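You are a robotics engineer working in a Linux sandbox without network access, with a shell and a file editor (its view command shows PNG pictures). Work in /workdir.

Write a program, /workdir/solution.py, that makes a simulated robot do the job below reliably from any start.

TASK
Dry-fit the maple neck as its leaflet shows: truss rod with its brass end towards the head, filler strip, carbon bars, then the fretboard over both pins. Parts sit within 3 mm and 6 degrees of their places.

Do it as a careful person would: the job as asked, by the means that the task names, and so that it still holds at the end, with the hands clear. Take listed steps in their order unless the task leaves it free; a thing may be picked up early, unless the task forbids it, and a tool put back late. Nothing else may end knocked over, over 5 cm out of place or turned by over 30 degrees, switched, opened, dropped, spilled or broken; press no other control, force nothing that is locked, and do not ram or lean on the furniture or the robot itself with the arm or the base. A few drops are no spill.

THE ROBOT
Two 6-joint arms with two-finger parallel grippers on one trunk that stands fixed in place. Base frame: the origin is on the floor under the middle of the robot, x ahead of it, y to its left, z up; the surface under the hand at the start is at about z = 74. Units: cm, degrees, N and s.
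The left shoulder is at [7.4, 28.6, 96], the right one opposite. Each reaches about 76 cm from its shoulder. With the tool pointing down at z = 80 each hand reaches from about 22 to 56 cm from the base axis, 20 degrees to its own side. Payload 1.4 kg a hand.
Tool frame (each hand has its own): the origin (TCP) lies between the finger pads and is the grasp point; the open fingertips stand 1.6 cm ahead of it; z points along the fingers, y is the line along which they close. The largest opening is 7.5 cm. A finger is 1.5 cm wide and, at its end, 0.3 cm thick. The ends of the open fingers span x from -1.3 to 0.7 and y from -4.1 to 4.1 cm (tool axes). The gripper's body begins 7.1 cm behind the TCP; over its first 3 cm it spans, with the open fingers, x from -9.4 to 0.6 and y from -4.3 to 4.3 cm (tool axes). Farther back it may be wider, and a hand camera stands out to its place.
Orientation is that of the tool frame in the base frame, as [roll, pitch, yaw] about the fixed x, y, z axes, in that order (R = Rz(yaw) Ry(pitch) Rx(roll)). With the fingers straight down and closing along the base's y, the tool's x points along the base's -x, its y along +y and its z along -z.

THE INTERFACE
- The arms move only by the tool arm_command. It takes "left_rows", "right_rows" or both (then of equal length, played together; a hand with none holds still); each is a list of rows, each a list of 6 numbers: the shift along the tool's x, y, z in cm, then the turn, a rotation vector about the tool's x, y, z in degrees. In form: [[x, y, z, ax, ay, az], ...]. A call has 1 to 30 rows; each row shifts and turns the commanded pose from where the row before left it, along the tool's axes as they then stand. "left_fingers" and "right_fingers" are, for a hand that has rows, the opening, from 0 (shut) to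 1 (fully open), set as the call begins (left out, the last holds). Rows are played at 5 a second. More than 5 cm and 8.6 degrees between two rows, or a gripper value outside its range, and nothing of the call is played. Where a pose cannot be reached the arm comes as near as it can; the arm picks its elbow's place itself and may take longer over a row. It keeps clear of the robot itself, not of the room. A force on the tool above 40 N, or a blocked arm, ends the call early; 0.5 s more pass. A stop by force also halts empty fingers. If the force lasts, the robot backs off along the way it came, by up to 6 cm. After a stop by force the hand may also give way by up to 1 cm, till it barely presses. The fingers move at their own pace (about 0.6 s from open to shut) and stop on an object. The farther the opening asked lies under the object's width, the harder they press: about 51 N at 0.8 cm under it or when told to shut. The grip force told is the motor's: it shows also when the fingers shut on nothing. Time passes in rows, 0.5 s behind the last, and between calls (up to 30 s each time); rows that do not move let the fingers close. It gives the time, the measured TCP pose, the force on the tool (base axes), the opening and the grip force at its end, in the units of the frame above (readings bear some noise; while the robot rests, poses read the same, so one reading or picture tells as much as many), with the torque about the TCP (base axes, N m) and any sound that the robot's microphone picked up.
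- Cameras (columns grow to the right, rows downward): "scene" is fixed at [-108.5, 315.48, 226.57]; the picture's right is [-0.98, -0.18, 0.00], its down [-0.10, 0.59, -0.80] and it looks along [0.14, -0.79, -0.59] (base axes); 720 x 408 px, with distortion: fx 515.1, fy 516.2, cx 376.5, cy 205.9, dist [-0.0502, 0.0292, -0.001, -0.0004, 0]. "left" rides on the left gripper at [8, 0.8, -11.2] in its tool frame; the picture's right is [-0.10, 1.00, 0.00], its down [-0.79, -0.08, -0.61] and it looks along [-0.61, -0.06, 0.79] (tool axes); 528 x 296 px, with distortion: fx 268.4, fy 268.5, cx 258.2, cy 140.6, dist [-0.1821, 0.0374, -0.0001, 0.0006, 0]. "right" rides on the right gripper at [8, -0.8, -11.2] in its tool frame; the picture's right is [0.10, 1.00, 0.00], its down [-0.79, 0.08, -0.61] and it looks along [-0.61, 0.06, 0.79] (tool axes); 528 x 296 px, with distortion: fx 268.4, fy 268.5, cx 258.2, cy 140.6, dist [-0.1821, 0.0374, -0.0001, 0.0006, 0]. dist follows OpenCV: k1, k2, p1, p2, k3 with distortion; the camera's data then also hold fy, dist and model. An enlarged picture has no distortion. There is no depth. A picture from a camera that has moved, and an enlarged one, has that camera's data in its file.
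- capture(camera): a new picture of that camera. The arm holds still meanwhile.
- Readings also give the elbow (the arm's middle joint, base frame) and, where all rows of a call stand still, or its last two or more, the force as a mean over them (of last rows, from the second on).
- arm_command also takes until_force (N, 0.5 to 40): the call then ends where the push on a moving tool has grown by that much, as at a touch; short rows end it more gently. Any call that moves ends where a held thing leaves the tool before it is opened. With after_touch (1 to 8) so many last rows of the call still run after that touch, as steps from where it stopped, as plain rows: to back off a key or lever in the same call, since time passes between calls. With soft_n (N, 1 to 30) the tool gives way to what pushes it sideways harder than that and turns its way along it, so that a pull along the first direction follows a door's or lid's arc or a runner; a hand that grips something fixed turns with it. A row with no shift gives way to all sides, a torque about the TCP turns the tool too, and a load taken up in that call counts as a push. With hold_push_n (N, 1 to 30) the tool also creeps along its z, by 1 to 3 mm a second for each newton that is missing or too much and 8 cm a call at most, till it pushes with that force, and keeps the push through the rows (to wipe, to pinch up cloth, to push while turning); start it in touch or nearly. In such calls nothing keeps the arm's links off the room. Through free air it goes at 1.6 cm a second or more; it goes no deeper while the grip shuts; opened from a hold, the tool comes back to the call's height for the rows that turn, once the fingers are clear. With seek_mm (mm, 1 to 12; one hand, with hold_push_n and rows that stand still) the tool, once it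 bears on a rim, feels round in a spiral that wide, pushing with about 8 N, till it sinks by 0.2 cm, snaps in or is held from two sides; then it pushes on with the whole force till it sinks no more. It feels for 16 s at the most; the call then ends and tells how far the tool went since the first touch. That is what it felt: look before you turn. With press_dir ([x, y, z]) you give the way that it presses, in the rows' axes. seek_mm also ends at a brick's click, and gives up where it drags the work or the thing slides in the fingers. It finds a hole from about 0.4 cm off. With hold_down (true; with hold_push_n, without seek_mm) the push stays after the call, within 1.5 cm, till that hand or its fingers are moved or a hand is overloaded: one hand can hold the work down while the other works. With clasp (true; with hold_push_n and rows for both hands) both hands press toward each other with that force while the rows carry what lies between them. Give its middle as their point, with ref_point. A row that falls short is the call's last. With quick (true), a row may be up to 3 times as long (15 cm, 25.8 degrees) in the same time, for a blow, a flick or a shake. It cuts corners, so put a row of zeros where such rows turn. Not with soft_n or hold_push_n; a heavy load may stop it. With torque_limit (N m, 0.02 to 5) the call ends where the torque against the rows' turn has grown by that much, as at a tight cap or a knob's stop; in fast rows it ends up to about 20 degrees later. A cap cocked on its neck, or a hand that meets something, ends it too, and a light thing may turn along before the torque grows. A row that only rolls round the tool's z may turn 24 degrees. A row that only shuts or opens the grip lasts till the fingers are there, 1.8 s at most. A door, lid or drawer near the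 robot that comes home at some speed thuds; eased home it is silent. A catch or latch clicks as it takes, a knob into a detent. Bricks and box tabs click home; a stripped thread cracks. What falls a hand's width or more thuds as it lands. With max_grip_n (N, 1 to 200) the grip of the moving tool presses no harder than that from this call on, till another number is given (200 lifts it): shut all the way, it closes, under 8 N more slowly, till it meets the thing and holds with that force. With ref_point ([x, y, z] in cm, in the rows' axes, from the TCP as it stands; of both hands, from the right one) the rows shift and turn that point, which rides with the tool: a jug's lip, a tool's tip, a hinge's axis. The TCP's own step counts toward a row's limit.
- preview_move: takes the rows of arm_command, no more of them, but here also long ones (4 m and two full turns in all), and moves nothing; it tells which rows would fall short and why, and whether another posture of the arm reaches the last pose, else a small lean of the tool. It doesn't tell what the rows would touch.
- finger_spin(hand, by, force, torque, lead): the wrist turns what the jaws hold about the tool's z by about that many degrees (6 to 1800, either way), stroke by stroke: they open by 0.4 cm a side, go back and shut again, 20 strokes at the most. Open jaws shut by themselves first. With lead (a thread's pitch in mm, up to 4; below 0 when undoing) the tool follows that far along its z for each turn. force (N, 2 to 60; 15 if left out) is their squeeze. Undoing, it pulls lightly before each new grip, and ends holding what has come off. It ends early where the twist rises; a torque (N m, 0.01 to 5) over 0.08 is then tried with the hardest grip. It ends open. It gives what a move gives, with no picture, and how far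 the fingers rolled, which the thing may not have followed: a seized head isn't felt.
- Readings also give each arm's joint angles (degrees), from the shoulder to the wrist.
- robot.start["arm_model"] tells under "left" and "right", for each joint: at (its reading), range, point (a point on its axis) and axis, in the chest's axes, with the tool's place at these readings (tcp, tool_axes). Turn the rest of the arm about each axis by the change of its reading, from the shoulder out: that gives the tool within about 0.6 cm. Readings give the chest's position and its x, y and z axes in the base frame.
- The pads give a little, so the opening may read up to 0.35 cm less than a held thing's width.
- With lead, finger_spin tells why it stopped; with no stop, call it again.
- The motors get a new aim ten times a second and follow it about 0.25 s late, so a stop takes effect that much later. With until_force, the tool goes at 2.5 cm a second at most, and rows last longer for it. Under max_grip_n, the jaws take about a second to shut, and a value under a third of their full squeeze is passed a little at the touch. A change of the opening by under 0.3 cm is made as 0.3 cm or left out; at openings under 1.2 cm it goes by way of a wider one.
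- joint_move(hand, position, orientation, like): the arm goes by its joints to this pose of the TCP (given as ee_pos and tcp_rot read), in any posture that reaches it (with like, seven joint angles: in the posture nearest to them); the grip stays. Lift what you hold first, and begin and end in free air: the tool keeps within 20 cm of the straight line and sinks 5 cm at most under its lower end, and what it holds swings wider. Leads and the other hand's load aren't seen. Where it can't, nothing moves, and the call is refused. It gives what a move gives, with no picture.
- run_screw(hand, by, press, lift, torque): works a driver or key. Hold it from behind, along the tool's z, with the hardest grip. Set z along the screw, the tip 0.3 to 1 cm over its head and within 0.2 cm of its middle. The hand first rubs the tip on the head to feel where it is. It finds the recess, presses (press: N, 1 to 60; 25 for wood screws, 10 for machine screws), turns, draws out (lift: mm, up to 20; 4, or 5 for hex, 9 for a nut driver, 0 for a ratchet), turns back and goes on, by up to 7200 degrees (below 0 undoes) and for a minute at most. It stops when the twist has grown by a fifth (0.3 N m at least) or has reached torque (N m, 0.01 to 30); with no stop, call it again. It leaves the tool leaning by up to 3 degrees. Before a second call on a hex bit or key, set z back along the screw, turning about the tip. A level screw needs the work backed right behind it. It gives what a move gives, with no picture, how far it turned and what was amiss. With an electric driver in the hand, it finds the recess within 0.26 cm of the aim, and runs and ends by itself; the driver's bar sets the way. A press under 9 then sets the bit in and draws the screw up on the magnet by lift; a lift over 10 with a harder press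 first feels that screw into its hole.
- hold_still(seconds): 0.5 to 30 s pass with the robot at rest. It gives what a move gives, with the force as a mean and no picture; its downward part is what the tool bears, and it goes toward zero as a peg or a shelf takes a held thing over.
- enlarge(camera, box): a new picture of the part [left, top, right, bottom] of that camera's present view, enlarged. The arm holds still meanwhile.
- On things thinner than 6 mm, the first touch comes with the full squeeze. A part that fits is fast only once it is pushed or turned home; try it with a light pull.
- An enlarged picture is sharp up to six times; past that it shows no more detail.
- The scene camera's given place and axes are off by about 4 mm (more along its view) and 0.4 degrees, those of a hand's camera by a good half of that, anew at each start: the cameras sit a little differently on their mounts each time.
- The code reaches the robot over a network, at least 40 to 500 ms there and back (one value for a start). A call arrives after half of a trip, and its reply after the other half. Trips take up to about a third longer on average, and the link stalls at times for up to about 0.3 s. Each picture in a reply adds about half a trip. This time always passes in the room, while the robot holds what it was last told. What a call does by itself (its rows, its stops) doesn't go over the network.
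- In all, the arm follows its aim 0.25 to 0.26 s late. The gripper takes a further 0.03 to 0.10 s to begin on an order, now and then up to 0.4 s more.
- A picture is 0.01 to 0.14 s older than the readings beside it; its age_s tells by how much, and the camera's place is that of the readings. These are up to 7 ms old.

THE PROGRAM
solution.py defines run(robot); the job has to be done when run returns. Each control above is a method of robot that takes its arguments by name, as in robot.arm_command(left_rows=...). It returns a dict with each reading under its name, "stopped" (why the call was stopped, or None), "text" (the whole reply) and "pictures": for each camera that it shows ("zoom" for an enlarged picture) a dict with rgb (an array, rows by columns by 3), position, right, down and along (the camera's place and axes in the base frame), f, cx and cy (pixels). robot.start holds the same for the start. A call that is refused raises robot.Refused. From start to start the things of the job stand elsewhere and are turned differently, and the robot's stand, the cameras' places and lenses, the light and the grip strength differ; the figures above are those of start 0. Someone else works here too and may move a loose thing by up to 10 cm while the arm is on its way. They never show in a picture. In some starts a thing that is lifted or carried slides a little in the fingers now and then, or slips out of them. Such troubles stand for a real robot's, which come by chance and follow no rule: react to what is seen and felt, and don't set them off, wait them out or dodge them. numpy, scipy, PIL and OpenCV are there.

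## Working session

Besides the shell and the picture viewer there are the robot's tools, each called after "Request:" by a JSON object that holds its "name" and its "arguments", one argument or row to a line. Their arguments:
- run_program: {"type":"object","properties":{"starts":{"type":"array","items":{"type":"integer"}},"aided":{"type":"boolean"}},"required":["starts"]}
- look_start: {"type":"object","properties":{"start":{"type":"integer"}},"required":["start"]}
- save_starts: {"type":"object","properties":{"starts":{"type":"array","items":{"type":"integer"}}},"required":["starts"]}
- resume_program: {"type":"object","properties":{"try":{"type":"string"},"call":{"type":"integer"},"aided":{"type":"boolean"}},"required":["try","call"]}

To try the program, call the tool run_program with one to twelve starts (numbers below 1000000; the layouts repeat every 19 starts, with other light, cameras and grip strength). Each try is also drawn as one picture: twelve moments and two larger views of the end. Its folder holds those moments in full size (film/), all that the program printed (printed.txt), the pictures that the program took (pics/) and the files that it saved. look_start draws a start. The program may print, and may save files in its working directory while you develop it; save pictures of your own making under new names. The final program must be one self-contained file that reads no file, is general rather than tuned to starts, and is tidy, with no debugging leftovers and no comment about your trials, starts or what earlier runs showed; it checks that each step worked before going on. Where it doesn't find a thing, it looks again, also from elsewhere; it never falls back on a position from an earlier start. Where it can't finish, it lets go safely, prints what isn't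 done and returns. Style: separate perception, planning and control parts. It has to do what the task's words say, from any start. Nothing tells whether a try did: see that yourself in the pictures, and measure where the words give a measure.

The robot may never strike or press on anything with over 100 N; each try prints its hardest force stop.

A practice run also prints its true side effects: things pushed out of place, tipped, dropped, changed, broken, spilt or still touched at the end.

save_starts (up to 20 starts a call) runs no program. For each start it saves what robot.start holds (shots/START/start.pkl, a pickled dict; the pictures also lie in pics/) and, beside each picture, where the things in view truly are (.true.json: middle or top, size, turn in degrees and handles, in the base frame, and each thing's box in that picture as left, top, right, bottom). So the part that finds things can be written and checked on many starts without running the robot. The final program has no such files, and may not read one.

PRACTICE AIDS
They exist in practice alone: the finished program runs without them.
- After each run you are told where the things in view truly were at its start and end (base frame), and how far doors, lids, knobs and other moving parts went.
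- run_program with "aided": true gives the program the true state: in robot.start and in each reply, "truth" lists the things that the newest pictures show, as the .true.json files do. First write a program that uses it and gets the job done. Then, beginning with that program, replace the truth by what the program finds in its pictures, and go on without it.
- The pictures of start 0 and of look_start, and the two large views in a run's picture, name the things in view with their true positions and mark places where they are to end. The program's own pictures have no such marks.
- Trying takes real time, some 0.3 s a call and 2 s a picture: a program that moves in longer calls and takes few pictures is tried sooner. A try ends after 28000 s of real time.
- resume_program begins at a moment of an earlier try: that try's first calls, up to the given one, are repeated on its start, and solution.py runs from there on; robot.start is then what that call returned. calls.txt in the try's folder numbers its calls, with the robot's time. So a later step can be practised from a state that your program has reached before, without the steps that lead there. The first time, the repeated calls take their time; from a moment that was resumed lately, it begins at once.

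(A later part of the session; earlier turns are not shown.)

```bash
cd /workdir; cat dev/c6_plan.py
```

```text
# ======================================================================================
# Planning: postures, routes, viewpoints and grips
# ======================================================================================

SPARES = (2.2, 1.4, 0.8)  # the fingers come down on a part so much wider than it is; less where room is short
PASS_GAP = 8.0            # a hand that takes a part over or gives it up stands off this far
HOOK_GAP = 0.6            # shut fingers that are to pull on an edge come down this far behind it


def other(hand):
    return HANDS[hand == "left"]


def grid(*ranges):
    return [values.ravel() for values in np.meshgrid(*ranges, indexing="ij")]


class Planner:
    def __init__(self, belief, neck):
        self.belief, self.neck = belief, neck
        self.guard_gap = 2.7  # the robot stops an arm whose spheres come about this near the other's
        self.failed = {hand: [] for hand in HANDS}  # the postures of grips that did not work

    # ---- postures

    def posture(self, hand, tool):
        """The posture at which the tool truly has this pose; NaN where it is out of reach."""
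        chain = self.belief.arms[hand].chain
        joints = true = chain.inverse(tool)
        for _ in range(2):
            joints = joints + true - self.belief.true_joints(hand, joints)
        usable = (chain.room(joints).min(axis=-1) > 0) & (true[..., 2] > chain.low[2] - rad(5))
        return np.where(usable[..., None], joints, np.nan)

    def strain(self, hand, joints):
        """A cost that rises near the joints' limits and near the trunk; infinite for postures that cannot be used."""
        chain = self.belief.arms[hand].chain
        gap = np.nan_to_num(self.trunk_gap(chain.balls(joints)), nan=-2)
        cost = np.exp(-chain.room(joints) / rad([8, 8, 7, 5, 8, 5])) @ [1, 1, 6, 1, 1, 1] + np.exp(-gap)
        return np.where(gap > -1.8, cost, np.inf)  # the spheres are generous

    def parked(self, hand):
        return self.posture(hand, frame((28, 28 if hand == "left" else -28, 97), pointing_down(0)))

    def out_of_the_way(self, hand, others):
        """Postures high up at the arm's own side, the best first, that leave room for the other arm at any of its."""
        x, y, z, facing, lean = grid((18, 23, 28), (22, 28, 34, 40), (97, 103), rad([-30, 0, 30]), rad([0, 25]))
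        joints = self.posture(hand, pose_of(pointing_down(facing, lean), np.c_[x, y if hand == "left" else -y, z]))
        joints = joints[np.isfinite(self.strain(hand, joints))]
        joints = joints[self.room_gap(self.balls(hand, joints)) > 0]
        cost = self.strain(hand, joints) + 3 * np.exp(-self.arm_gap(hand, joints, others) / 2)
        return joints[np.argsort(cost + np.abs(joints - self.parked(hand)).max(axis=1))]

    def small_step(self, hand, points, shift, tolerance, wrist_only=False):
        """Joint turns that shift a held part's end (x, y, z) and its middle (y, z), given in the neck's axes.

        Each turn errs by a share of itself. The shoulder and the elbow also stick and jump, most when they turn back,
        so they take part only where the other joints alone would do worse. The part's roll is left nearly free.
        """
        arm = self.belief.arms[hand]
        twists, axes = arm.chain.twists(self.belief.true_joints(hand)), self.belief.pose(self.neck)[:3, :3].T
        at_end, at_middle = (axes @ (twists[:3] - skew(point) @ twists[3:]) for point in points)
        rates = np.r_[at_end, at_middle[1:], axes[:1] @ twists[3:]] / np.r_[tolerance, rad(2.5)][:, None]
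        wanted, effect = np.r_[np.divide(shift, tolerance), np.zeros(7)], np.linalg.norm(rates, axis=0)
        options = []
        for sticky in ([(0, 0)] if wrist_only else itertools.product((0, 1), repeat=2)):
            system = np.r_[rates * np.r_[1, sticky, 1, 1, 1], np.diag(0.08 * effect)]
            turns = np.linalg.lstsq(system, wanted, rcond=None)[0]
            jumps = (effect * rad(np.where(turns * arm.side < 0, 0.3, 0.15)))[1:3] * sticky
            options.append((np.sum((system @ turns - wanted) ** 2) + jumps @ jumps, turns))
        return min(options, key=lambda option: option[0])[1]

    # ---- room

    def balls(self, hand, joints=None):
        """Spheres round the arm and what it holds."""
        chain, true = self.belief.arms[hand].chain, self.belief.true_joints(hand, joints)
        balls = [chain.balls(true)]
        for body in self.belief.held(hand):
            centres = apply(chain.forward(true) @ self.belief.local(body), body.axis())
            balls.append(np.concatenate([centres, np.full_like(centres[..., :1], 1 + body.width / 2)], axis=-1))
        return np.concatenate(balls, axis=-2)

    def arm_gap(self, hand, joints, others, count=None):
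        """The spare room between this arm at each posture and the other arm (its first count spheres) at any of its.

        It has to be there both truly and by the readings, which the robot's own guard goes by.
        """
        read, others_read = self.belief.arms[hand].chain.balls(joints), self.belief.arms[other(hand)].chain.balls(others)
        read[..., :9, 3] += 1.4  # the arms' links count as thicker there
        others_read[..., :9, 3] += 1.4
        return np.minimum(clearance(self.balls(hand, joints), self.balls(other(hand), others)[..., :count, :]) - 0.7,
                          clearance(read, others_read) - self.guard_gap)

    @staticmethod
    def own_gap(balls):
        """How far a held part stays from the links of its own arm."""
        apart = balls[..., Chain.BALLS:, None, :3] - balls[..., None, :Chain.LINK_BALLS, :3]
        return np.linalg.norm(apart, axis=-1).min(axis=(-2, -1), initial=np.inf) - 6

    @staticmethod
    def trunk_gap(balls):
        return np.min([solid.distance(balls[..., 8:, :3]) - balls[..., 8:, 3] for solid in TRUNK], axis=(0, -1))

    def outward(self):
        """The sign of the neck's y on the side away from the robot."""
        return -np.sign(inverse(self.belief.pose(self.neck))[1, 3])

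    def room_gap(self, balls):
        """How far the spheres stay above the things, and short of the leaflet and of the room beyond the head."""
        if self.neck.anchor is None:
            return (balls[..., 2] - balls[..., 3]).min(axis=-1) - TABLE_Z - 10
        x, y, z = np.moveaxis(apply(inverse(self.belief.pose(self.neck)), balls[..., 6:, :3]), -1, 0)
        return (np.minimum(np.minimum(z - 3.5, 14 - self.outward() * y), 39 - x) - balls[..., 6:, 3]).min(axis=-1)

    def hand_gap(self, tools, opening):
        """How far the fingers and the camera stay from the neck and its jig at these tool poses."""
        outline = [np.linspace(*solid.corners.reshape(2, 4, 3), 3).reshape(-1, 3) + side * opening / 2 * Y_AXIS
                   for side in FINGERS for solid in FINGERS[side]]
        points = apply(inverse(self.belief.pose(self.neck)) @ tools, np.concatenate([*outline, HAND_CAMERA.corners]))
        return np.min([solid.distance(points).min(axis=-1, initial=np.inf) for solid in self.neck.shape.solids], axis=0)

    def tightness(self, part, tools):
        """A cost for the lack of room round the part at these tool poses, and how much wider than it to open there."""
        gaps = np.array([self.hand_gap(tools, part.width + spare) for spare in SPARES])
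        costs = np.where(gaps > 0.02, 4 * np.exp(-np.abs(gaps) / 0.12), np.inf) + np.array([[0], [1], [2.5]])
        return costs.min(axis=0), np.take(SPARES, costs.argmin(axis=0))

    def route(self, hand, goal):
        """Postures that lead to the goal clear of the other arm, the trunk and the room; None if there are none."""
        here, chain = self.belief.joints(hand), self.belief.arms[hand].chain
        tools = chain.forward(self.belief.true_joints(hand, np.array([here, goal])))
        ups = list(self.posture(hand, frame((-4, 0, 6)) @ tools))
        ways = [[], ups[:1], ups[1:], ups]
        if self.belief.held(hand):  # a long part turns round high up, in the open
            places = apply(self.belief.pose(self.neck), [(x, self.outward() * y, 16) for y in (-8, -4, -12) for x in (0, -8, 8)])
            ways += [list(self.posture(hand, pose_of(tools[:, :3, :3], place))) for place in places]
        else:
            ways += [[self.parked(hand)], [ups[0], self.parked(hand), ups[1]]]
        for way in ways:
            way = np.array([here, *way, goal])
            if np.isnan(way).any():
                continue
            joints = np.linspace(way[:-1], way[1:], 14, axis=1).reshape(-1, 6)
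            balls, arm_gaps = self.balls(hand, joints), self.arm_gap(hand, joints, self.belief.joints(other(hand)))
            gaps = np.array([self.trunk_gap(balls), self.trunk_gap(chain.balls(joints)), self.room_gap(balls), self.own_gap(balls)])
            if (arm_gaps.min() > min(0, arm_gaps[0] - 0.3)
                    and (gaps.min(axis=1) > np.minimum(0, np.minimum(gaps[:, 0], gaps[:, -1]) - 0.7)).all()):
                return list(way[1:])
        return None

    # ---- viewpoints

    def viewpoints(self, hand, targets, bearings, others, distance, elevation):
        """Postures, the best first, whose camera sees the first two targets, and if possible the others.

        They stay in sight at any of the other arm's postures.
        """
        far, high, around, aside, tilt = grid(distance * np.array([1, 1.15, 1.35, 1.6, 1.9]), rad(np.arange(25, 76, 10)),
                                              rad(np.arange(0, 360, 15)), rad([-24, -12, 0, 12, 24]), rad([14, 19, 24]))
        off = np.abs((around[:, None] - bearings + np.pi) % (2 * np.pi) - np.pi).min(axis=1)
        cost = 2 * (far / distance - 1) + np.abs(high - rad(elevation)) / rad(30) + (off / rad(50)) ** 2 + np.abs(aside)
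        eyes = targets[0] + far[:, None] * np.c_[np.cos(high) * np.cos(around), np.cos(high) * np.sin(around), np.sin(high)]
        turns = pointing_down(around + np.pi + aside, np.arctan(np.cos(aside) / np.tan(high)) - tilt)
        mount, lens = self.belief.mount(hand), self.belief.arms[hand].lens
        tools = pose_of(turns, eyes - turns @ mount[:3, 3])
        pixels = lens.project(apply(inverse(tools @ mount), targets))
        past_fingers = pixels[..., 1] < lens.project(apply(inverse(mount), (TIP_X[1], 0, TIP_Z)))[1]
        unseen = ~(lens.contains(pixels, 14) & past_fingers).T
        joints = self.posture(hand, tools)
        cost += self.strain(hand, joints) + np.abs(np.nan_to_num(joints) - self.belief.joints(hand)).max(axis=1) / 8
        cost[unseen[:2].any(axis=0)] = np.inf
        best = np.argsort(cost)[:min(np.isfinite(cost).sum(), 1500)]
        avoid = self.balls(other(hand), others)[..., :Chain.BALLS, :]
        sights = [np.linspace(eyes[best], target, 10, axis=1)[:, :-1] for target in targets]
        blocked = np.array([clearance(np.dstack([sight, 0 * sight[..., :1]]), avoid) < -1 for sight in sights])
        blocked |= unseen[:, best] | [BEAM.blocks(target, eyes[best], 1) for target in targets]
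        wood, to_neck = self.neck.shape.solids[0], inverse(self.belief.pose(self.neck))
        blocked |= [wood.blocks(target, apply(to_neck, eyes[best]), 0) & (wood.distance(target) > 0.1)
                    for target in apply(to_neck, targets)]
        gap = self.arm_gap(hand, joints[best], others)
        cost = cost[best] + 0.5 * blocked.sum(axis=0) + np.exp(1 - gap)
        good = (self.room_gap(self.balls(hand, joints[best])) > 0) & (gap > 1) & ~blocked[0]
        return joints[best[good]][np.argsort(cost[good])]

    # ---- grips

    @staticmethod
    def grips(part, x, facing, lean, roll, depth):
        """Tool poses in the part's frame, at which the higher fingertip reaches this deep below the part's top."""
        turns = pointing_down(facing, lean, roll)
        tip = turns @ [np.mean(TIP_X), 0, TIP_Z]
        corner = np.abs(turns[:, 2, 0]) * np.ptp(TIP_X) / 2
        tip_z = corner - depth - part.width / 2 * np.abs(np.tan(roll))
        pad = tip - turns[:, :, 2] * ((tip_z + part.depth / 2) / turns[:, 2, 2])[:, None]
        return pose_of(turns, np.c_[x - pad[:, 0], -pad[:, 1], tip_z - tip[:, 2]])

    @staticmethod
    def righting(part, pose):
        """How a strip that leans far over is to turn about its lowest edge, in its own frame, as the pads close on it."""
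        roll = roll_of(pose)
        edge = np.array([0, -np.sign(roll) * part.width / 2, -part.height])
        return turned_about(edge, rotation((np.clip(roll, -rad(25), rad(25)) - roll) * X_AXIS))

    def seat_cost(self, part, hand, grips):
        """How hard it is for the hand to set the part on its seat with each of these grips; over 8 if it cannot."""
        seat = self.belief.pose(self.neck) @ frame((*part.seat[:2], 0))
        joints = self.posture(hand, np.array([seat, raised(seat, 5)]) @ grips[:, None])
        # An arm that reaches along the neck has the least fine control over a part's place along it.
        along = unit((seat[:3, 3] - self.belief.arms[hand].chain.points[0]) * [1, 1, 0]) @ seat[:3, 0]
        cost = along ** 4 + np.minimum(self.strain(hand, joints), 10).sum(axis=1) / 2
        return cost + 3 * np.exp(np.fmin(rad(35) - joints[:, 0, 2], 0) / rad(12))  # fine steps need a bent elbow

    def reaches_seat(self, part):
        seat = self.belief.pose(self.neck) @ frame((*part.seat[:2], 0.5))
        return not np.isnan(self.posture(part.holder, seat @ inverse(self.belief.local(part)))).any()

    def choose_grip(self, part, pose):
        """The cost, hand and grip that take the part at this pose with most ease, and can set it on its seat if any can.

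        The board may lie beyond the reach of a square grip, so askew ones count too, at a price. They go as deep as
        the table allows, and serve only to bring it nearer. An overturned part is taken off its middle, which leaves
        room for the other hand.
        """
        wide = part.kind == "board"
        shifts, yaws, rolls = ((np.arange(-6, 7, 2), np.arange(-9, 10, 3), np.arange(-10, 11, 2.5)) if wide
                               else (np.arange(-10, 11, 2), [0], [-6, 0, 6]))
        facing, lean, shift, yaw, roll = grid((0, np.pi), rad(np.arange(-25, 46, 5)), shifts, rad(yaws), rad(rolls))
        askew = wide & ((roll != 0) | (yaw != 0))  # a strip just rolls along with the pads
        room = pose[2, 3] - TABLE_Z - 0.15 - (part.width + 0.7) * np.abs(np.tan(roll))
        depth = np.where(askew, np.minimum(room, 0.9), part.depth)
        grips = self.grips(part, part.balance + shift, facing + yaw, lean, roll, depth)
        price = (lean / rad(35)) ** 2 + np.where(askew, np.where(room > 0.5, 2, np.inf), 0)
        price += np.abs(yaw) / rad(2.5) + np.abs(roll) / rad(4) + (roll / rad(7)) ** 4 / 3
        if part.overturned:
            price += np.abs(shift * np.cos(facing) + (4 if wide else 8)) / 2
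        else:
            price += np.abs(shift) / 1.5 if wide else np.abs(shift) / 5 + np.maximum(np.abs(shift) - 4, 0) * 0.8
        best = (np.inf, None, None)
        for hand in HANDS:
            joints = self.posture(hand, pose @ grips)
            cost = price + self.strain(hand, joints) + np.fmax(rad(40) - joints[:, 2], 0) / rad(2.5)
            for tried in self.failed[hand]:
                cost += 1.5 * np.exp(-np.linalg.norm(joints - tried, axis=1) / rad(20))
            chosen = np.argsort(cost)[:min(np.isfinite(cost).sum(), 600)]
            cost[chosen] += self.tightness(part, pose @ grips[chosen])[0]
            chosen = chosen[np.argsort(cost[chosen])[:min(np.isfinite(cost[chosen]).sum(), 150)]]
            if len(chosen):
                cost = cost[chosen] + np.minimum(self.strain(hand, self.posture(hand, raised(pose, 3) @ grips[chosen])), 3) / 2
                cost += (self.seat_cost(part, other(hand), grips[~askew]).min() if part.overturned
                         else self.seat_cost(part, hand, grips[chosen]))
                best = min(best, (cost.min(), hand, grips[chosen[cost.argmin()]]), key=lambda item: item[0])
        return best

    def choose_pass(self, part):
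        """How the other hand can take a held part over in the air, upright.

        Gives the holder's posture, the change from the part's frame to its upright one, and the new grip in that.
        """
        giver, taker, held = part.holder, other(part.holder), inverse(self.belief.local(part))
        angles = [0] if not part.overturned else [180] if part.kind == "board" else [-90, 90]
        facing, lean, shift, angle = grid((0, np.pi), rad(np.arange(-10, 41, 10)), np.arange(-8, 9, 2), rad(angles))
        changes = pose_of(rotation(np.outer(angle, X_AXIS)), -part.height / 2 * Z_AXIS) @ frame(part.size[2] / 2 * Z_AXIS)
        grips = self.grips(part, part.balance + shift, facing, lean, 0 * lean, part.depth)
        hands = [np.concatenate([apply(tools, Chain.HAND_BALLS[:, :3]), np.tile(Chain.HAND_BALLS[:, 3:], (len(tools), 1, 1))], -1)
                 for tools in (changes @ grips, held[None])]
        spare = clearance(*hands) - self.guard_gap
        price = np.abs(shift) / 3 + (lean / rad(45)) ** 2 + self.seat_cost(part, taker, grips) / 2 + 2 * np.exp(-spare)
        chosen = np.argsort(price)[:16]

        x, y, z, yaw, roll = grid((32, 38, 44), np.arange(-21, 22, 7), (88, 94), rad(np.arange(0, 360, 15)), rad(np.arange(-100, 101, 20)))
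        poses = pose_of(rotation(np.outer(yaw, Z_AXIS)) @ rotation(np.outer(roll, X_AXIS)), np.c_[x, y, z])
        holds = self.posture(giver, poses[:, None] @ np.array([held, raised(held, PASS_GAP)]))
        cost, balls = self.strain(giver, holds).sum(axis=1), self.balls(giver, holds[:, 0])
        usable = (cost < 4) & (np.min([self.room_gap(balls), self.trunk_gap(balls), self.own_gap(balls)], axis=0) > 0)
        poses, holds, cost = poses[usable], holds[usable, 0], cost[usable]
        takes = self.posture(taker, poses[:, None] @ (changes @ grips)[chosen])
        cost = cost[:, None] + price[chosen] + np.exp(1 - self.belief.arms[taker].chain.room(takes) / rad(10)).sum(axis=-1)

        options = []
        for place, k in zip(*np.unravel_index(np.argsort(cost, axis=None)[:600], cost.shape)):
            change, grip = changes[chosen[k]], grips[chosen[k]]
            way = self.posture(taker, poses[place] @ change @ np.array([grip, raised(grip, PASS_GAP)]))
            if np.isfinite(self.strain(taker, way)).all() and self.room_gap(self.balls(taker, way)).min() > 0:
                gap = min(self.arm_gap(taker, way[0], holds[place], Chain.BALLS), self.arm_gap(taker, way[1], holds[place]) + 1)
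                options += [(cost[place, k] + 3 * np.exp(-gap), holds[place], change, grip)] if gap > 0.8 else []
        say('pass options', len(options), usable.sum(), spare[chosen], min([option[0] for option in options], default=None))
        return min(options, key=lambda option: option[0])[1:] if options else None

    def choose_swing(self, board):
        """Where to pull on the board's far edge, and its pose afterwards, if that makes it easier to take.

        Pulled on one side, it swings about its rest's support on the other, till its end is close to the jig.
        """
        pose = self.belief.pose(board)
        cost, swing = self.choose_grip(board, pose)[0] - 0.5, (None, None)
        if cost < 2.5 or np.abs(apply(pose, PINS)[:, 2] - board.height - TABLE_Z - REST_HEIGHT).max() > 0.35:
            return swing
        far = -np.sign(inverse(pose)[1, 3])
        for side in (-1, 1):
            swung = pose @ turned_about(-side * SUPPORT_X * X_AXIS, rotation(np.outer(rad(np.arange(1, 17)), -0.5 * side * far * Z_AXIS)))
            ends = apply(inverse(self.belief.pose(self.neck)) @ swung, [(20 * side, -far * (2.63 - 0.28 * side), 0)])[:, 0]
            for new_pose in swung[np.abs(ends[:, 1]) > JIG_HALF_WIDTH + 0.1][-1:]:
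                new_cost = self.choose_grip(board, new_pose)[0]
                if new_cost < cost:
                    cost, swing = new_cost, ((9 * side, far * (2.63 - 0.13 * side)), new_pose)
        return swing

    def choose_hook(self, board, point):
        """The hand, and the pose in the board's frame, at which the shut fingers stand just behind this point of its edge."""
        facing, yaw, lean, roll = grid((0, np.pi), rad(np.arange(-30, 31, 10)), rad(np.arange(-30, 31, 6)), rad(np.arange(-40, 41, 4)))
        turns, far = pointing_down(facing + yaw, lean, roll), np.sign(point[1])
        ends = np.array([FINGERS[side][0].corners.reshape(2, 4, 3) for side in FINGERS])
        outline = np.linspace(ends[:, 0], ends[:, 1], 12).reshape(-1, 3) @ np.swapaxes(turns, 1, 2)
        height = -0.9 - outline[..., 2].min(axis=1)
        inner = np.where(outline[..., 2] + height[:, None] < 0, far * outline[..., 1], np.inf).min(axis=1)
        hooks = pose_of(turns, np.c_[point[0] - TIP_Z * turns[:, 0, 2], point[1] + far * (HOOK_GAP - inner), height])
        bulk = np.r_[FINGERS[1][-1].corners, FINGERS[-1][-1].corners, GRIPPER_BODY.corners, HAND_CAMERA.corners]
        price = (lean / rad(30)) ** 2 + (roll / rad(22)) ** 2 + (yaw / rad(30)) ** 2
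        price[apply(hooks, bulk)[..., 2].min(axis=1) < 1] = np.inf
        costs = np.array([price + self.strain(hand, self.posture(hand, self.belief.pose(board) @ hooks)) for hand in HANDS])
        hand, index = np.unravel_index(costs.argmin(), costs.shape)
        return (HANDS[hand], hooks[index]) if np.isfinite(costs.min()) else (None, None)

    def choose_touch(self, place, asides):
        """The hand, and its pose in the neck's frame, that bring the fingertips to this place, or so far to one side of it.

        They close across the neck. The hand that belongs to that end of the neck is preferred.
        """
        neck, (x, y, z) = self.belief.pose(self.neck), place
        facing, lean, aside = grid((0, np.pi), rad(np.arange(-20, 46, 5)), asides)
        touches = pose_of(np.eye(3), np.outer(y + aside, Y_AXIS)) @ self.grips(self.neck, x, facing, lean, 0 * lean, -z)
        costs = np.array([(lean / rad(35)) ** 2 + self.strain(hand, self.posture(hand, neck @ touches))
                          - np.sign(x) * self.belief.arms[hand].chain.points[0] @ neck[:3, 0] / 30 for hand in HANDS])
        hand, index = np.unravel_index(costs.argmin(), costs.shape)
        return (HANDS[hand], touches[index]) if np.isfinite(costs.min()) else (None, None)

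    def over(self, hand, tool, height):
        """A posture about this far over a tool pose, drawn in toward the shoulder if the arm would be too straight."""
        inward, shifts = unit((self.belief.arms[hand].chain.points[0] - tool[:3, 3]) * [1, 1, 0]), np.arange(0, 3, 0.1)
        joints = self.posture(hand, pose_of(np.eye(3), height * Z_AXIS + shifts[:, None] * inward) @ tool)
        return joints[np.argmax(joints[:, 2] > np.where(shifts < 0.2 * height - 0.3, rad(42), 0))]
```

```bash
cd /workdir; cat dev/c9_job.py
```

```text
# ======================================================================================
# The job: one hand works on a part while the other hand's camera watches one of its ends
# ======================================================================================

class Handling:
    def __init__(self, scout, part, hand):
        self.scout, self.belief, self.planner, self.driver = scout, scout.belief, scout.planner, scout.driver
        self.neck, self.part, self.hand, self.watcher = scout.neck, part, hand, other(hand)
        self.end = 1  # the sign of the part's x at the watched end

    def face(self, pose):
        """Chooses the end that the watcher can reach best when the part has this pose."""
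        shoulder = self.belief.arms[self.watcher].chain.points[0]
        self.end = int(np.sign(apply(inverse(pose), shoulder + 20 * X_AXIS)[0]))

    def post(self, hand, pose, end, others):
        """Brings this hand's camera to where it sees one end of the part aslant."""
        targets = apply(pose, end * (self.part.length / 2 - np.array([[1], [-2], [-5], [6], [11]])) * X_AXIS)
        bearings = heading(pose) + (end < 0) * np.pi + rad([70, -70])
        elevation = 50 if self.part.kind == "board" else 40
        return self.driver.travel_to_any(hand, self.planner.viewpoints(hand, targets, bearings, others, 23, elevation))

    def watch(self, hand, end, span):
        """An enlarged picture of one end of the part."""
        return self.scout.look(hand, [self.part], apply(self.belief.pose(self.part), self.part.end_patch(end, span)))[0]

    def peek(self):
        """An enlarged picture of the part at the fingers, from the working hand."""
        tool = inverse(self.belief.pose(self.part)) @ self.belief.tool(self.hand)
        points = [(tool[0, 3] + np.sign(tool[0, 0]) * x, y, 0) for x in (0, 2, 4, 5.5) for y in (-3.6, 3.6)]
        return self.scout.look(self.hand, [self.part], apply(self.belief.pose(self.part), points))[0]

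    def look_closely(self):
        """Measures the part with both cameras, first widely, then closely; tells whether it was there."""
        verdicts = [self.scout.look(hand, [self.part])[0] for hand in (self.watcher, self.hand)]
        verdicts.append(self.watch(self.watcher, self.end, 8))
        say('see', verdicts)
        return any(verdicts) and verdicts[-1] not in (ABSENT, ENDLESS)

    def check_hold(self):
        if not self.belief.in_fingers(self.hand, self.part):
            raise Trouble(f"the {self.part.name} is not in the fingers")

    def lose(self):
        self.belief.forget(self.part)
        raise Trouble(f"the {self.part.name} is no longer where it was")


class Reaching(Handling):
    """Brings the fingers to a pose in the frame of a part that lies at rest."""

    def arrive(self, goal, opening):
        belief, part, way = self.belief, self.part, np.array([self.over(goal, 6), self.over(goal, 0)])
        self.driver.travel(self.hand, way[0], opening)
        self.face(belief.pose(part))
        self.post(self.watcher, belief.pose(part), self.end, way)
        belief.loosen(part, (0.3, 0.1, 0.02, 0.3, 0.03, 0.3))
        if not self.look_closely():
            self.lose()

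    def miss(self, goal):
        """How far the fingertips are from their goal, in the part's axes."""
        tool = inverse(self.belief.pose(self.part)) @ self.belief.tool(self.hand)
        return apply(tool, TIP_Z * Z_AXIS) - apply(goal, TIP_Z * Z_AXIS)

    def over(self, goal, height):
        return self.planner.over(self.hand, self.belief.pose(self.part) @ goal, height)

    def reach_down(self, goal, opening, within, roll=0.0):
        """Stops short till the fingers are sure to pass the part, which has this roll as seen from where they come.

        The joints stick, so each try ends a little elsewhere; the later ones are judged more mildly.
        """
        part, height = self.part, 1.5
        for mildness in np.linspace(0.85, 2.1, 9):
            self.driver.approach(self.hand, self.over(goal, height), opening)
            if not self.peek():
                self.lose()
            miss = rotation(roll * X_AXIS) @ self.miss(goal)
            say('grasp miss', miss)
            if (np.abs(miss) < mildness * np.array(within)).all():
                return
            height = 0 if abs(miss[1]) < 2 * mildness * within[1] else 1.5
        raise Trouble(f"the fingers did not get to the {part.name}")

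    def push(self, shift):
        """Moves the fingers straight on by so much in the part's axes."""
        shifts = np.outer([0.5, 1], self.belief.pose(self.part)[:3, :3] @ shift)
        path = self.planner.posture(self.hand, pose_of(np.eye(3), shifts) @ self.belief.tool(self.hand))
        self.driver.step_by(self.hand, path - self.belief.joints(self.hand))


class Swing(Reaching):
    """Pulls one side of the board nearer with the shut fingers."""

    def run(self, point, hook, swung):
        belief, part, hand, far = self.belief, self.part, self.hand, np.sign(point[1])
        self.arrive(hook, 0)
        self.reach_down(hook, 0, (0.8, 0.3, 0.25))
        for gap in (HOOK_GAP + far * self.miss(hook)[1], 0.1, 0.1):
            pull = far * (point[1] - apply(inverse(belief.pose(part)) @ swung, (*point, 0))[1])
            if pull < 0.3:
                break
            self.push(-far * (pull + gap) * Y_AXIS)
            belief.put(part, swung, (0.5, 0.5, 0.03, 0.5, 0.05, 2))
            if not self.look_closely():
                self.lose()
            say('swung', pull, (inverse(swung) @ belief.pose(part))[:3, 3], np.degrees(turn_of(inverse(swung) @ belief.pose(part))))
        self.driver.lift(hand, 5)


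class Nudge(Reaching):
    """Shifts a strip that lies too far along its channel. The fingers go by the neck, as the strip hardly shows."""

    def __init__(self, scout, strip):
        super().__init__(scout, scout.neck, HANDS[0])
        self.strip = strip

    def lose(self):
        raise Trouble("the neck does not show")

    def come_down(self, place, asides, opening, within):
        self.hand, goal = self.planner.choose_touch(self.strip.seat * (1, 1, 0) + place, asides)
        if self.hand is None:
            raise Trouble(f"the {self.strip.name} is out of reach")
        self.watcher = other(self.hand)
        self.arrive(goal, FULL_GAP)
        self.reach_down(goal, opening, within)
        return goal

    def draw(self, end):
        """Pinches an end that rests on the wood beyond the channel, and draws it back till it can drop in."""
        opening = self.strip.width + SPARES[0]
        goal = self.come_down((end * (self.strip.length / 2 - 4.5), 0, 0), [0], opening, (0.5, 0.25, 0.1))
        self.driver.fingers(self.hand, 0)
        say('pinched', self.belief.arms[self.hand].gap, self.miss(goal))
        self.push(-1.5 * end * X_AXIS)
        say('drawn', self.belief.arms[self.hand].gap, self.miss(goal))
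        self.driver.relax(self.hand)
        self.driver.fingers(self.hand, opening)
        self.driver.lift(self.hand, 6)

    def poke(self, slide):
        """One open finger dips into the pocket at the head, and pushes the filler toward the heel."""
        aside = FULL_GAP / 2 + 0.17
        goal = self.come_down((self.strip.length / 2 + slide + 1.3, 0, -0.36), (-aside, aside), FULL_GAP, (0.3, 0.14, 0.1))
        for gap in (0.4 + self.miss(goal)[0], *[0] * 6):
            say('poke %.2f' % slide, self.miss(goal))
            self.push(-self.miss(goal) * (0, 1, 1) - (gap + 0.8 * slide) * X_AXIS)
            self.peek()
            self.watch(self.watcher, self.end, 8)
            slide = self.scout.slide_in_channel(self.watcher, self.strip, self.end)
            if not slide > 0.12:
                break
        say('poke %.2f' % slide, self.miss(goal))
        self.push(0.5 * X_AXIS + 0.2 * Z_AXIS)
        self.driver.lift(self.hand, 6)


class Pick(Reaching):
    def run(self, grip, righting):
        """Picks the part up. Tells False, and leaves it, if it turns out to lie the other way round."""
        belief, driver, part, hand = self.belief, self.driver, self.part, self.hand
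        self.arrive(righting @ grip, FULL_GAP)
        if part.kind == "rod" and self.scout.shows_brass(self.watcher, part, self.end) == (self.end < 0):
            belief.reframe(part, turned_about(SLEEVE_X * X_AXIS, rotation(np.pi * Z_AXIS)))
            belief.loosen(part, (0.3, 0, 0, 0, 0, 0))
            return False
        leaning = abs(roll_of(righting))
        goal = righting @ raised(grip, -min(0.5 * leaning, 0.2))  # the pads have to get under a leaning strip's corner
        spare = self.planner.tightness(part, belief.pose(part) @ goal[None])[1][0]
        within = (0.5, 0.3 if part.kind == "board" else 0.2 - 0.1 * leaning, 0.15 * part.size[2])
        self.reach_down(goal, part.width + spare + leaning, np.minimum(within, (1, spare / 7, 1)), roll_of(belief.pose(part)))
        driver.fingers(hand, 0)
        belief.reframe(part, righting)
        belief.loosen(part, (0, 0, 0.3 * leaning, 0, 0, 0))
        self.feel()
        self.take_hold()
        self.peek()
        driver.lift_part(part, 6)
        self.check_hold()
        belief.loosen(part, (0.1, 0.02, 0.05, 0.5, 1.0, 0.3))
        self.peek()
        self.look_closely()
        say(part.name, 'in hand', belief.arms[hand].gap, (inverse(belief.local(part)) @ inverse(grip))[:3, 3], np.degrees(turn_of(belief.local(part) @ grip)))
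        return True

    def feel(self):
        """Checks the grip by the fingers' opening, which also tells whether a strip is upright or on its side."""
        part, gap = self.part, self.belief.arms[self.hand].gap
        say('gap', gap)
        if part.kind in ("rod", "bar") and abs(gap + 0.05 - part.height) < 0.07:
            part.set_overturned(not part.overturned)
            self.belief.loosen(part, (0, 0, 0.15, 0, 0, 0))
        self.check_hold()
        if gap > part.width + (0.75 if part.kind == "board" else 0.08):
            raise Trouble(f"the {part.name} is caught by its corners")

    def take_hold(self):
        """The part now rides with the hand; a strip is squared up between the pads."""
        belief, part = self.belief, self.part
        belief.loosen(part, (0.08, 0.3, 0.06, 4, 0.3, 2))
        belief.hand_over(part, self.hand)
        if part.kind != "board":
            closing = belief.local(part)[1]  # the tool's y in the part's axes, and the part's offset along it
            rates = np.zeros((3, len(belief.state)))
            rates[:, part.slot] = np.eye(6)[[1, 3, 5]]
            surprise = np.sign(closing[1]) * np.array([-closing[3], closing[2], -closing[0]])
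            belief.learn(rates, surprise, (0.03, rad(0.4), rad(0.3)))


class Passing(Pick):
    """The other hand takes a held part over in the air. It comes at the part's true top, so the part ends upright."""

    def __init__(self, scout, part):
        super().__init__(scout, part, other(part.holder))
        self.change = np.eye(4)  # from the part's frame to its upright one

    def over(self, goal, height, around=0.0):
        upright = self.belief.pose(self.part) @ self.change @ frame(turn=around * X_AXIS)
        return self.planner.posture(self.hand, upright @ raised(inverse(self.change) @ goal, height))

    def lose(self):
        raise Trouble(f"the {self.part.name} does not show in the fingers")

    def run(self):
        belief, driver, part, hand = self.belief, self.driver, self.part, self.hand
        plan = self.planner.choose_pass(part)
        if plan is None:
            raise Trouble(f"the {part.name} cannot be passed to the other hand")
        hold, self.change, grip = plan
        goal = self.change @ grip
        driver.travel(self.watcher, hold)
        belief.shake(self.watcher, 0, 3)
        for around in rad([-40, 40]):  # views from aside tell how far off it is
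            if driver.travel_to_any(hand, [self.over(goal, PASS_GAP + 1, around)]):
                self.size_up()
        driver.travel(hand, self.over(goal, PASS_GAP), FULL_GAP)
        self.size_up()
        outward = {self.watcher: belief.pose(part)[:3, 2], hand: (belief.pose(part) @ self.change)[:3, 2]}
        try:
            self.reach_down(goal, min(part.size[1] + SPARES[0], FULL_GAP), (0.5, 0.2, 0.1), -roll_of(self.change))
            driver.fingers(hand, 0)
            say('pass gap', belief.arms[hand].gap)
            if abs(belief.arms[hand].gap / part.size[1] - 1) > 0.25:
                raise Trouble(f"the {hand} hand did not get hold of the {part.name}")
            belief.reframe(part, self.change)
            part.set_overturned(False)
            self.take_hold()
        finally:
            free = other(part.holder)
            driver.fingers(free, FULL_GAP)
            driver.follow(free, [self.planner.posture(free, frame(PASS_GAP * outward[free]) @ belief.tool(free))], 4)
        self.check_hold()
        belief.loosen(part, (0.1, 0.02, 0.1, 2, 1.5, 0.3))
        self.peek()

    def size_up(self):
        if not self.belief.in_fingers(self.watcher, self.part):
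            self.lose()
        self.scout.look(self.hand, [self.part])
        self.peek()


class Placing(Handling):
    """Sets a held part down on the neck aslant, one end first. It is steered by that end and by its middle.

    A strip's middle is where the fingers hold it.
    """

    # How closely the leading end (x, y, z) and the middle (y, z) have to follow a step.
    ENTERING = (0.3, 0.06, 0.2, 0.1, 0.8)
    POISED = (0.06, 0.08, 0.2, 0.08, 0.3)
    SINKING = (0.1, 0.1, 0.15, 0.1, 0.1)
    ZIGZAG = np.array([1, -1, 1, -1, 1, -1, 0.5, 0])

    def __init__(self, scout, part):
        super().__init__(scout, part, part.holder)
        self.face(self.belief.pose(self.neck))
        self.lead = self.end if part.kind in ("bar", "board") else -1  # the middle channel has a wall at the heel only
        ends = (PINS if part.kind == "board" else part.axis(2))[::-self.lead]
        middle = ends.mean(axis=0) if part.kind == "board" else apply(inverse(self.belief.local(part)), TIP_Z * Z_AXIS) * X_AXIS
        self.marks = np.array([ends[0], middle, ends[1]]) - part.height * Z_AXIS

    def standing(self):
        """For the underside's leading end, middle and other end: the offset from its place, and the height over the neck."""
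        pose = inverse(self.belief.pose(self.neck)) @ self.belief.pose(self.part)
        return apply(pose, self.marks) - (self.marks + self.part.seat) * (1, 1, 0)

    def off(self, where):
        """The shift that is still needed to get to where: the leading end's x, y, z and the middle's y, z."""
        return where - self.standing().ravel()[[0, 1, 2, 4, 5]]

    def slanted(self, where):
        """The part's pose when it has got to where."""
        x, _, end, y, middle = where
        pitch = (middle - end) / (self.marks[0, 0] - self.marks[1, 0])
        shift = (*self.part.seat[:2] + (x, y), middle + pitch * self.marks[1, 0])
        return self.belief.pose(self.neck) @ frame(shift, pitch * Y_AXIS) @ frame(self.part.height * Z_AXIS)
< truncated lines 302-329 >
...lf.slanted(where), self.end, postures)
        self.belief.loosen(self.part, (0.3, 0.02, 0.05, 0.5, 1.0, 0.2))
        self.look_closely()

    def hover(self, where):
        for _ in range(4):
            self.driver.approach(self.hand, self.posture_for(where))
            self.measure()
            if (np.abs(self.off(where)) < (0.35, 0.35, 0.45, 0.25, 0.35)).all():
                break

    def steer(self, shift, tolerance, sways=np.zeros((1, 5))):
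        """Shifts the leading end and the middle by so much, with these sways on the way."""
        points = apply(self.belief.pose(self.part), self.marks[:2])
        onward = self.planner.small_step(self.hand, points, shift, tolerance)
        aside = [self.planner.small_step(self.hand, points, sway, tolerance, True) for sway in sways]
        self.driver.step_by(self.hand, np.outer(np.linspace(0, 1, len(sways) + 1)[1:], onward) + aside)
        self.belief.loosen(self.part, (0.08, 0.01, 0.04, 0.3, 0.4, 0.1))
        self.measure()

    def settle(self, where, tolerance, within):
        """Steers toward where till the part is within so much of it, and tells whether it got there."""
        for _ in range(4):
            if (np.abs(self.off(where)) < within).all():
                break
            self.steer(self.off(where), tolerance)
        return (np.abs(self.off(where)) < within).all()

    def withdraw(self):
        self.driver.lift(self.hand, 2.5)
        self.belief.loosen(self.part, (0.1, 0.01, 0.05, 0.3, 1.0, 0.1))
        self.measure()

    def let_go(self):
        self.driver.relax(self.hand)
        self.belief.hand_over(self.part, None)
        self.driver.fingers(self.hand, min(self.belief.arms[self.hand].gap + 0.9 + 0.2 * self.part.width, FULL_GAP))
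        self.driver.lift(self.hand, 6)
        self.driver.fingers(self.hand, FULL_GAP)

    def give_up(self):
        """Lays the part on the neck as well as it can."""
        where = (0, 0.7, 0.3, 0.7, 0.3)
        with contextlib.suppress(Trouble):
            self.driver.travel(self.hand, self.posture_for(where, 3.5))
            self.driver.approach(self.hand, self.posture_for(where))
        self.let_go()


class StripPlacing(Placing):
    def run(self):
        where = np.array([-0.45 * self.lead, 0, 0.65, 0, 1.0])
        self.carry(where)
        for width in (0.2, 0.3, 0.4):
            self.hover(where)
            if self.enter(where, width) and self.butt() and self.sink():
                return self.let_go()
            tell('retry', self.part.kind)
            self.withdraw()
        raise Trouble(f"the {self.part.name} did not go into its channel")

    def enter(self, where, width):
        """Dips the leading end into the channel, short of the channel's end. Swaying, it finds the gap."""
        self.settle(where - (0, 0, 0.3, 0, 0), self.ENTERING, (0.45, 0.12, 0.4, 0.15, 1))
        self.steer(self.off(where - (0, 0, 1.15, 0, 0.3)), self.ENTERING, np.outer(self.ZIGZAG, (0, width, 0, 0, 0)))
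        return self.standing()[0, 2] < -0.25

    def butt(self):
        """The rod and the bars fill their channels, so they are pushed against the wall at their leading end."""
        if self.part.kind == "filler":
            return True
        where = (0.35 * self.lead, 0, -0.65, 0, self.tips_below() + 0.8)
        for _ in range(4):
            self.steer(self.off(where) * (1, 0, 1, 1, 1), self.POISED)
            along, _, end = self.standing()[0]
            if end > -0.1 or self.lead * along > 0:
                break
        return end < -0.1

    def sink(self):
        """Lowers the strip till the fingertips stand on the neck. Its leading end stays down and guides the rest in.

        The wrist levels the strip even if the shoulder sticks, so no step is longer than that end is deep.
        """
        filler = self.part.kind == "filler"
        for leeway in np.linspace(0.11, 0.19, 9):
            deepest = self.tips_below()
            (along, _, end), (_, _, middle), (_, _, far) = self.standing()
            if end > -0.03:
                break
            down, astray = middle < min(deepest + 0.2, -0.04), filler and abs(along) > leeway
            if down and not astray and far < (0.15 if filler else -0.1):
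                return True
            end_goal = np.clip(1.5 * deepest, -0.6, -0.22) if down and not astray else -0.6
            # Friction holds a strip back while the fingertips stand on the neck, so they come up to shift it.
            shift = self.off((0, 0, end_goal, 0, deepest + (0.4 if astray else -0.15)))
            shift[:2] = shift[0] if filler else 0.12 * self.lead, 0
            shift[4] = max(shift[4], min(end + 0.15, -0.15))
            self.steer(shift, self.SINKING)
        return False

    def inspect(self):
        """Whether the strip lies in its channel, which of its ends stand out, and how far it has slid toward the head."""
        scout, part, pose = self.scout, self.part, self.belief.pose(self.neck) @ frame(self.part.seat)
        self.belief.put(part, pose, (0.1, 0.03, 0.03, 1, 0.1, 0.1))
        scout.look(self.hand)
        there, proud, slides = scout.shows_in_channel(self.hand, part), [], []
        for hand, end in ((self.watcher, self.end), (self.hand, -self.end)):
            self.post(hand, pose, end, self.belief.joints(other(hand)))
            scout.look(hand)
            self.watch(hand, end, 6)
            there |= scout.shows_in_channel(hand, part)
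            proud += [] if scout.lies_flush(hand, part) else [end]
            slides += [scout.slide_in_channel(hand, part, end)] if part.kind == "filler" else []
        tell(part.kind, self.hand[0], 'there', there, 'proud', proud, np.array(slides))
        return there, proud, 0 if np.isnan(slides).all() else np.nanmean(slides)

    def check(self):
        """Whether the strip that has left the fingers lies in its place, or can be nudged there."""
        self.part.fitted = True
        there, proud, slide = self.inspect()
        for leeway in (0.18, 0.18, 0.22):
            if there and len(proud) == 1:
                Nudge(self.scout, self.part).draw(proud[0])
            elif there and not proud and slide > leeway:
                Nudge(self.scout, self.part).poke(slide)
            else:
                break
            there, proud, slide = self.inspect()
        if not there or proud or slide > 0.3:
            self.belief.forget(self.part)
        return self.part.fitted


class BoardPlacing(Placing):
    ON_PIN = PIN_HEIGHT - 0.25   # an end that has got lower than this has its pin in its hole
    OFF_PIN = PIN_HEIGHT - 0.16  # and has it there till it is higher than this

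    def run(self):
        if self.tips_below() > 0.15:
            return self.set_down()
        above = np.array([0, 0, PIN_HEIGHT + 0.55, 0, PIN_HEIGHT + 0.8])
        self.carry(above)
        self.driver.approach(self.hand, self.posture_for(above, 1.2))  # the arm learns how far the load draws it down
        for short, width in ((0.25, 0.15), (0.12, 0.25), (0.35, 0.25), (0.18, 0.35)):
            where = above - (short * self.lead, 0, 0, 0, 0)
            self.hover(where)
            if self.first_pin(where, width) and self.second_pin():
                return self.let_go()
            tell('retry board')
            self.withdraw()
        raise Trouble("the fretboard did not go over its pins")

    def first_pin(self, where, width):
        """Lowers the leading end on its pin, short of the hole. Pressed down it slides on, and swaying it finds the hole."""
        self.settle(where - (0, 0, 0.3, 0, 0), (0.07, 0.05, 0.2, 0.1, 0.6), (0.12, 0.1, 0.25, 0.2, 1))
        sways = np.outer(np.r_[self.ZIGZAG[:4], self.ZIGZAG], (0, width, 0, 0, 0))
        shift = self.off(where - (0, 0, where[2] + 0.1, 0, 0.3))
        for _ in range(3):
            self.steer(shift, (0.08, 0.06, 0.15, 0.15, 0.6), sways)
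            if self.standing()[0, 2] < self.ON_PIN:
                return True
            shift = self.off(where * (0, 0, 0, 0, 0.8)) * (1, 1, 0, 1, 1) - (0, 0, 0.15, 0, 0)
        return False

    def second_pin(self):
        """Swings the board about the first pin while its other end comes down."""
        for width in (0.12, 0.2, 0.25):
            self.settle((0, 0, 0.1, 0, 0.7), self.POISED, (1, 1, 1, 0.06, 0.5))
            if self.standing()[0, 2] > self.OFF_PIN:
                break
            self.steer(self.off((0, 0, -0.1, 0, -0.15)) * (0, 0, 1, 1, 1), self.SINKING, np.outer(self.ZIGZAG, (0, 0, 0, width, 0)))
            if (self.standing()[::2, 2] < (self.OFF_PIN, self.ON_PIN)).all():
                return True
        return False

    def set_down(self):
        """Lays the board on the neck beside its place, on one pin and overhanging, to be gripped anew."""
        y = -0.5 * self.planner.outward()
        x = 2.2 * np.sign(PINS[np.argmax(y * PINS[:, 1]), 0])
        self.carry((x, y, 1.6, y, 1.6))
        self.hover((x, y, 1.6, y, 1.6))
        for _ in range(3):
            self.steer(self.off((x, y, 0.1, y, 0.1)), self.SINKING)
            if self.standing()[1, 2] < PIN_HEIGHT:
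                break
        self.let_go()

    def check(self):
        """Whether the board that has left the fingers lies on the neck with both pins in its holes."""
        if self.part.anchor is None:
            return False
        self.belief.loosen(self.part, (0.1, 0.1, 0.2, 2, 0.5, 0.3))
        seen = self.look_closely()
        if self.post(self.hand, self.belief.pose(self.part), -self.end, self.belief.joints(self.watcher)):
            self.scout.look(self.hand, [self.part])
            self.watch(self.hand, -self.end, 8)
        tell('left', seen, self.standing().ravel())
        return seen and np.abs(self.standing()).max() < 0.25


class Fitter:
    ATTEMPTS = 14

    def __init__(self, robot):
        self.neck = Body("neck", "neck", [neck_shape()], (NECK_LENGTH, 5.35, NECK_HEIGHT))
        rod, filler, bar = np.array([(43.3, 0.62, 0.95), (40.6, 0.6, 0.6), (37.0, 0.5, 0.95)])
        bar_shapes = [strip_shape(*bar), strip_shape(*bar[[0, 2, 1]])]
        self.parts = [
            Body("truss rod", "rod", [rod_shape(*rod), rod_shape(*rod[[0, 2, 1]])], rod, (1.2, 0, -0.65), 0.4),
            Body("filler strip", "filler", [strip_shape(*filler)], filler, (-0.08, 0, -0.05), 0.23),
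            Body("first carbon bar", "bar", bar_shapes, bar, (0, SIDE_CHANNEL_Y, -0.05), 0.38),
            Body("second carbon bar", "bar", bar_shapes, bar, (0, -SIDE_CHANNEL_Y, -0.05), 0.38),
            Body("fretboard", "board", [board_shape(True), board_shape(False)], (NECK_LENGTH, 5.25, 0.6), (0, 0, 0.6), 0.52, -0.95)]
        self.belief = Belief(robot.start, [self.neck, *self.parts])
        self.planner = Planner(self.belief, self.neck)
        self.driver = Driver(robot, self.belief, self.planner)
        self.scout = Scout(self.belief, self.planner, self.driver, self.neck)
        self.swung = False

    def fetch(self, part):
        if part.anchor is None:
            self.scout.find(part)
        if part.kind == "board":
            self.swing(part)
        for _ in range(2):
            pose = self.belief.pose(part)
            righting = self.planner.righting(part, pose)
            _, hand, grip = self.planner.choose_grip(part, pose @ righting)
            if hand is None:
                raise Trouble(f"the {part.name} is out of reach")
            say(part.name, hand, self.belief.pose(part)[:3, 3], 'grip', grip[:3, 3], np.degrees(turn_of(grip @ inverse(frame(turn=pointing_down(np.pi * (grip[0, 0] > 0)))))))
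            self.planner.failed[hand].append(self.planner.posture(hand, pose @ righting @ grip))
            if Pick(self.scout, part, hand).run(grip, righting):
                self.planner.failed = {hand: [] for hand in HANDS}
                return
        raise Trouble(f"it does not show which way the {part.name} points")

    def ready(self, part):
        """Gets the part upright into a hand that can set it on its seat."""
        if part.holder is None:
            self.fetch(part)
        for _ in range(2):
            if part.overturned or not (part.kind == "board" or self.planner.reaches_seat(part)):
                tell('PASS', part.name, part.holder, part.overturned)
                Passing(self.scout, part).run()

    def swing(self, board):
        """Draws the board nearer, once, if it lies far away."""
        point, swung = (None, None) if self.swung else self.planner.choose_swing(board)
        hand, hook = self.planner.choose_hook(board, point) if point else (None, None)
        if hand:
            say('swing', hand, self.belief.pose(board)[:3, 3], (inverse(self.belief.pose(self.neck)) @ self.belief.pose(board))[:3, 3], swung[:3, 3])
            Swing(self.scout, board, hand).run(point, hook, swung)
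            self.swung = True

    def recover(self, part):
        """After a trouble the hands get clear of the things. A part that is not in the fingers has to be found anew."""
        if not (part.holder and self.belief.in_fingers(part.holder, part)):
            self.belief.forget(part)
        for hand in HANDS:
            if self.belief.tool(hand)[2, 3] < TABLE_Z + NECK_HEIGHT + 5:
                with contextlib.suppress(Trouble):
                    if part.holder == hand:
                        self.driver.lift_part(part, 4)
                    else:
                        self.driver.fingers(hand, min(self.belief.arms[hand].gap + 1.2, FULL_GAP))
                        self.driver.lift(hand, 6)
        if part.anchor is None:
            self.stand_back()

    def stand_back(self):
        for hand in sorted(HANDS, key=lambda hand: -self.belief.tool(hand)[2, 3]):
            with contextlib.suppress(Trouble):
                self.driver.make_way(hand, self.belief.joints(other(hand)))

    def fit(self, part):
        placing, reason = None, "it did not stay in its place"
        for _ in range(self.ATTEMPTS):
            try:
                if placing is None:
                    self.ready(part)
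                    placing = (BoardPlacing if part.kind == "board" else StripPlacing)(self.scout, part)
                if part.holder:
                    placing.run()
                if placing.check():
                    return
                placing = None
            except Trouble as trouble:
                tell('TROUBLE', trouble)
                reason = trouble
                self.recover(part)
        if part.holder:
            Placing(self.scout, part).give_up()
        raise Trouble(reason)

    def run(self):
        remaining = list(self.parts)
        try:
            self.scout.find_neck()
            while remaining:
                self.fit(remaining[0])
                remaining.pop(0)
        except Trouble as trouble:
            print(f"Not fitted: {', '.join(part.name for part in remaining)} ({trouble}).")
        self.stand_back()


def run(robot):
    Fitter(robot).run()
```

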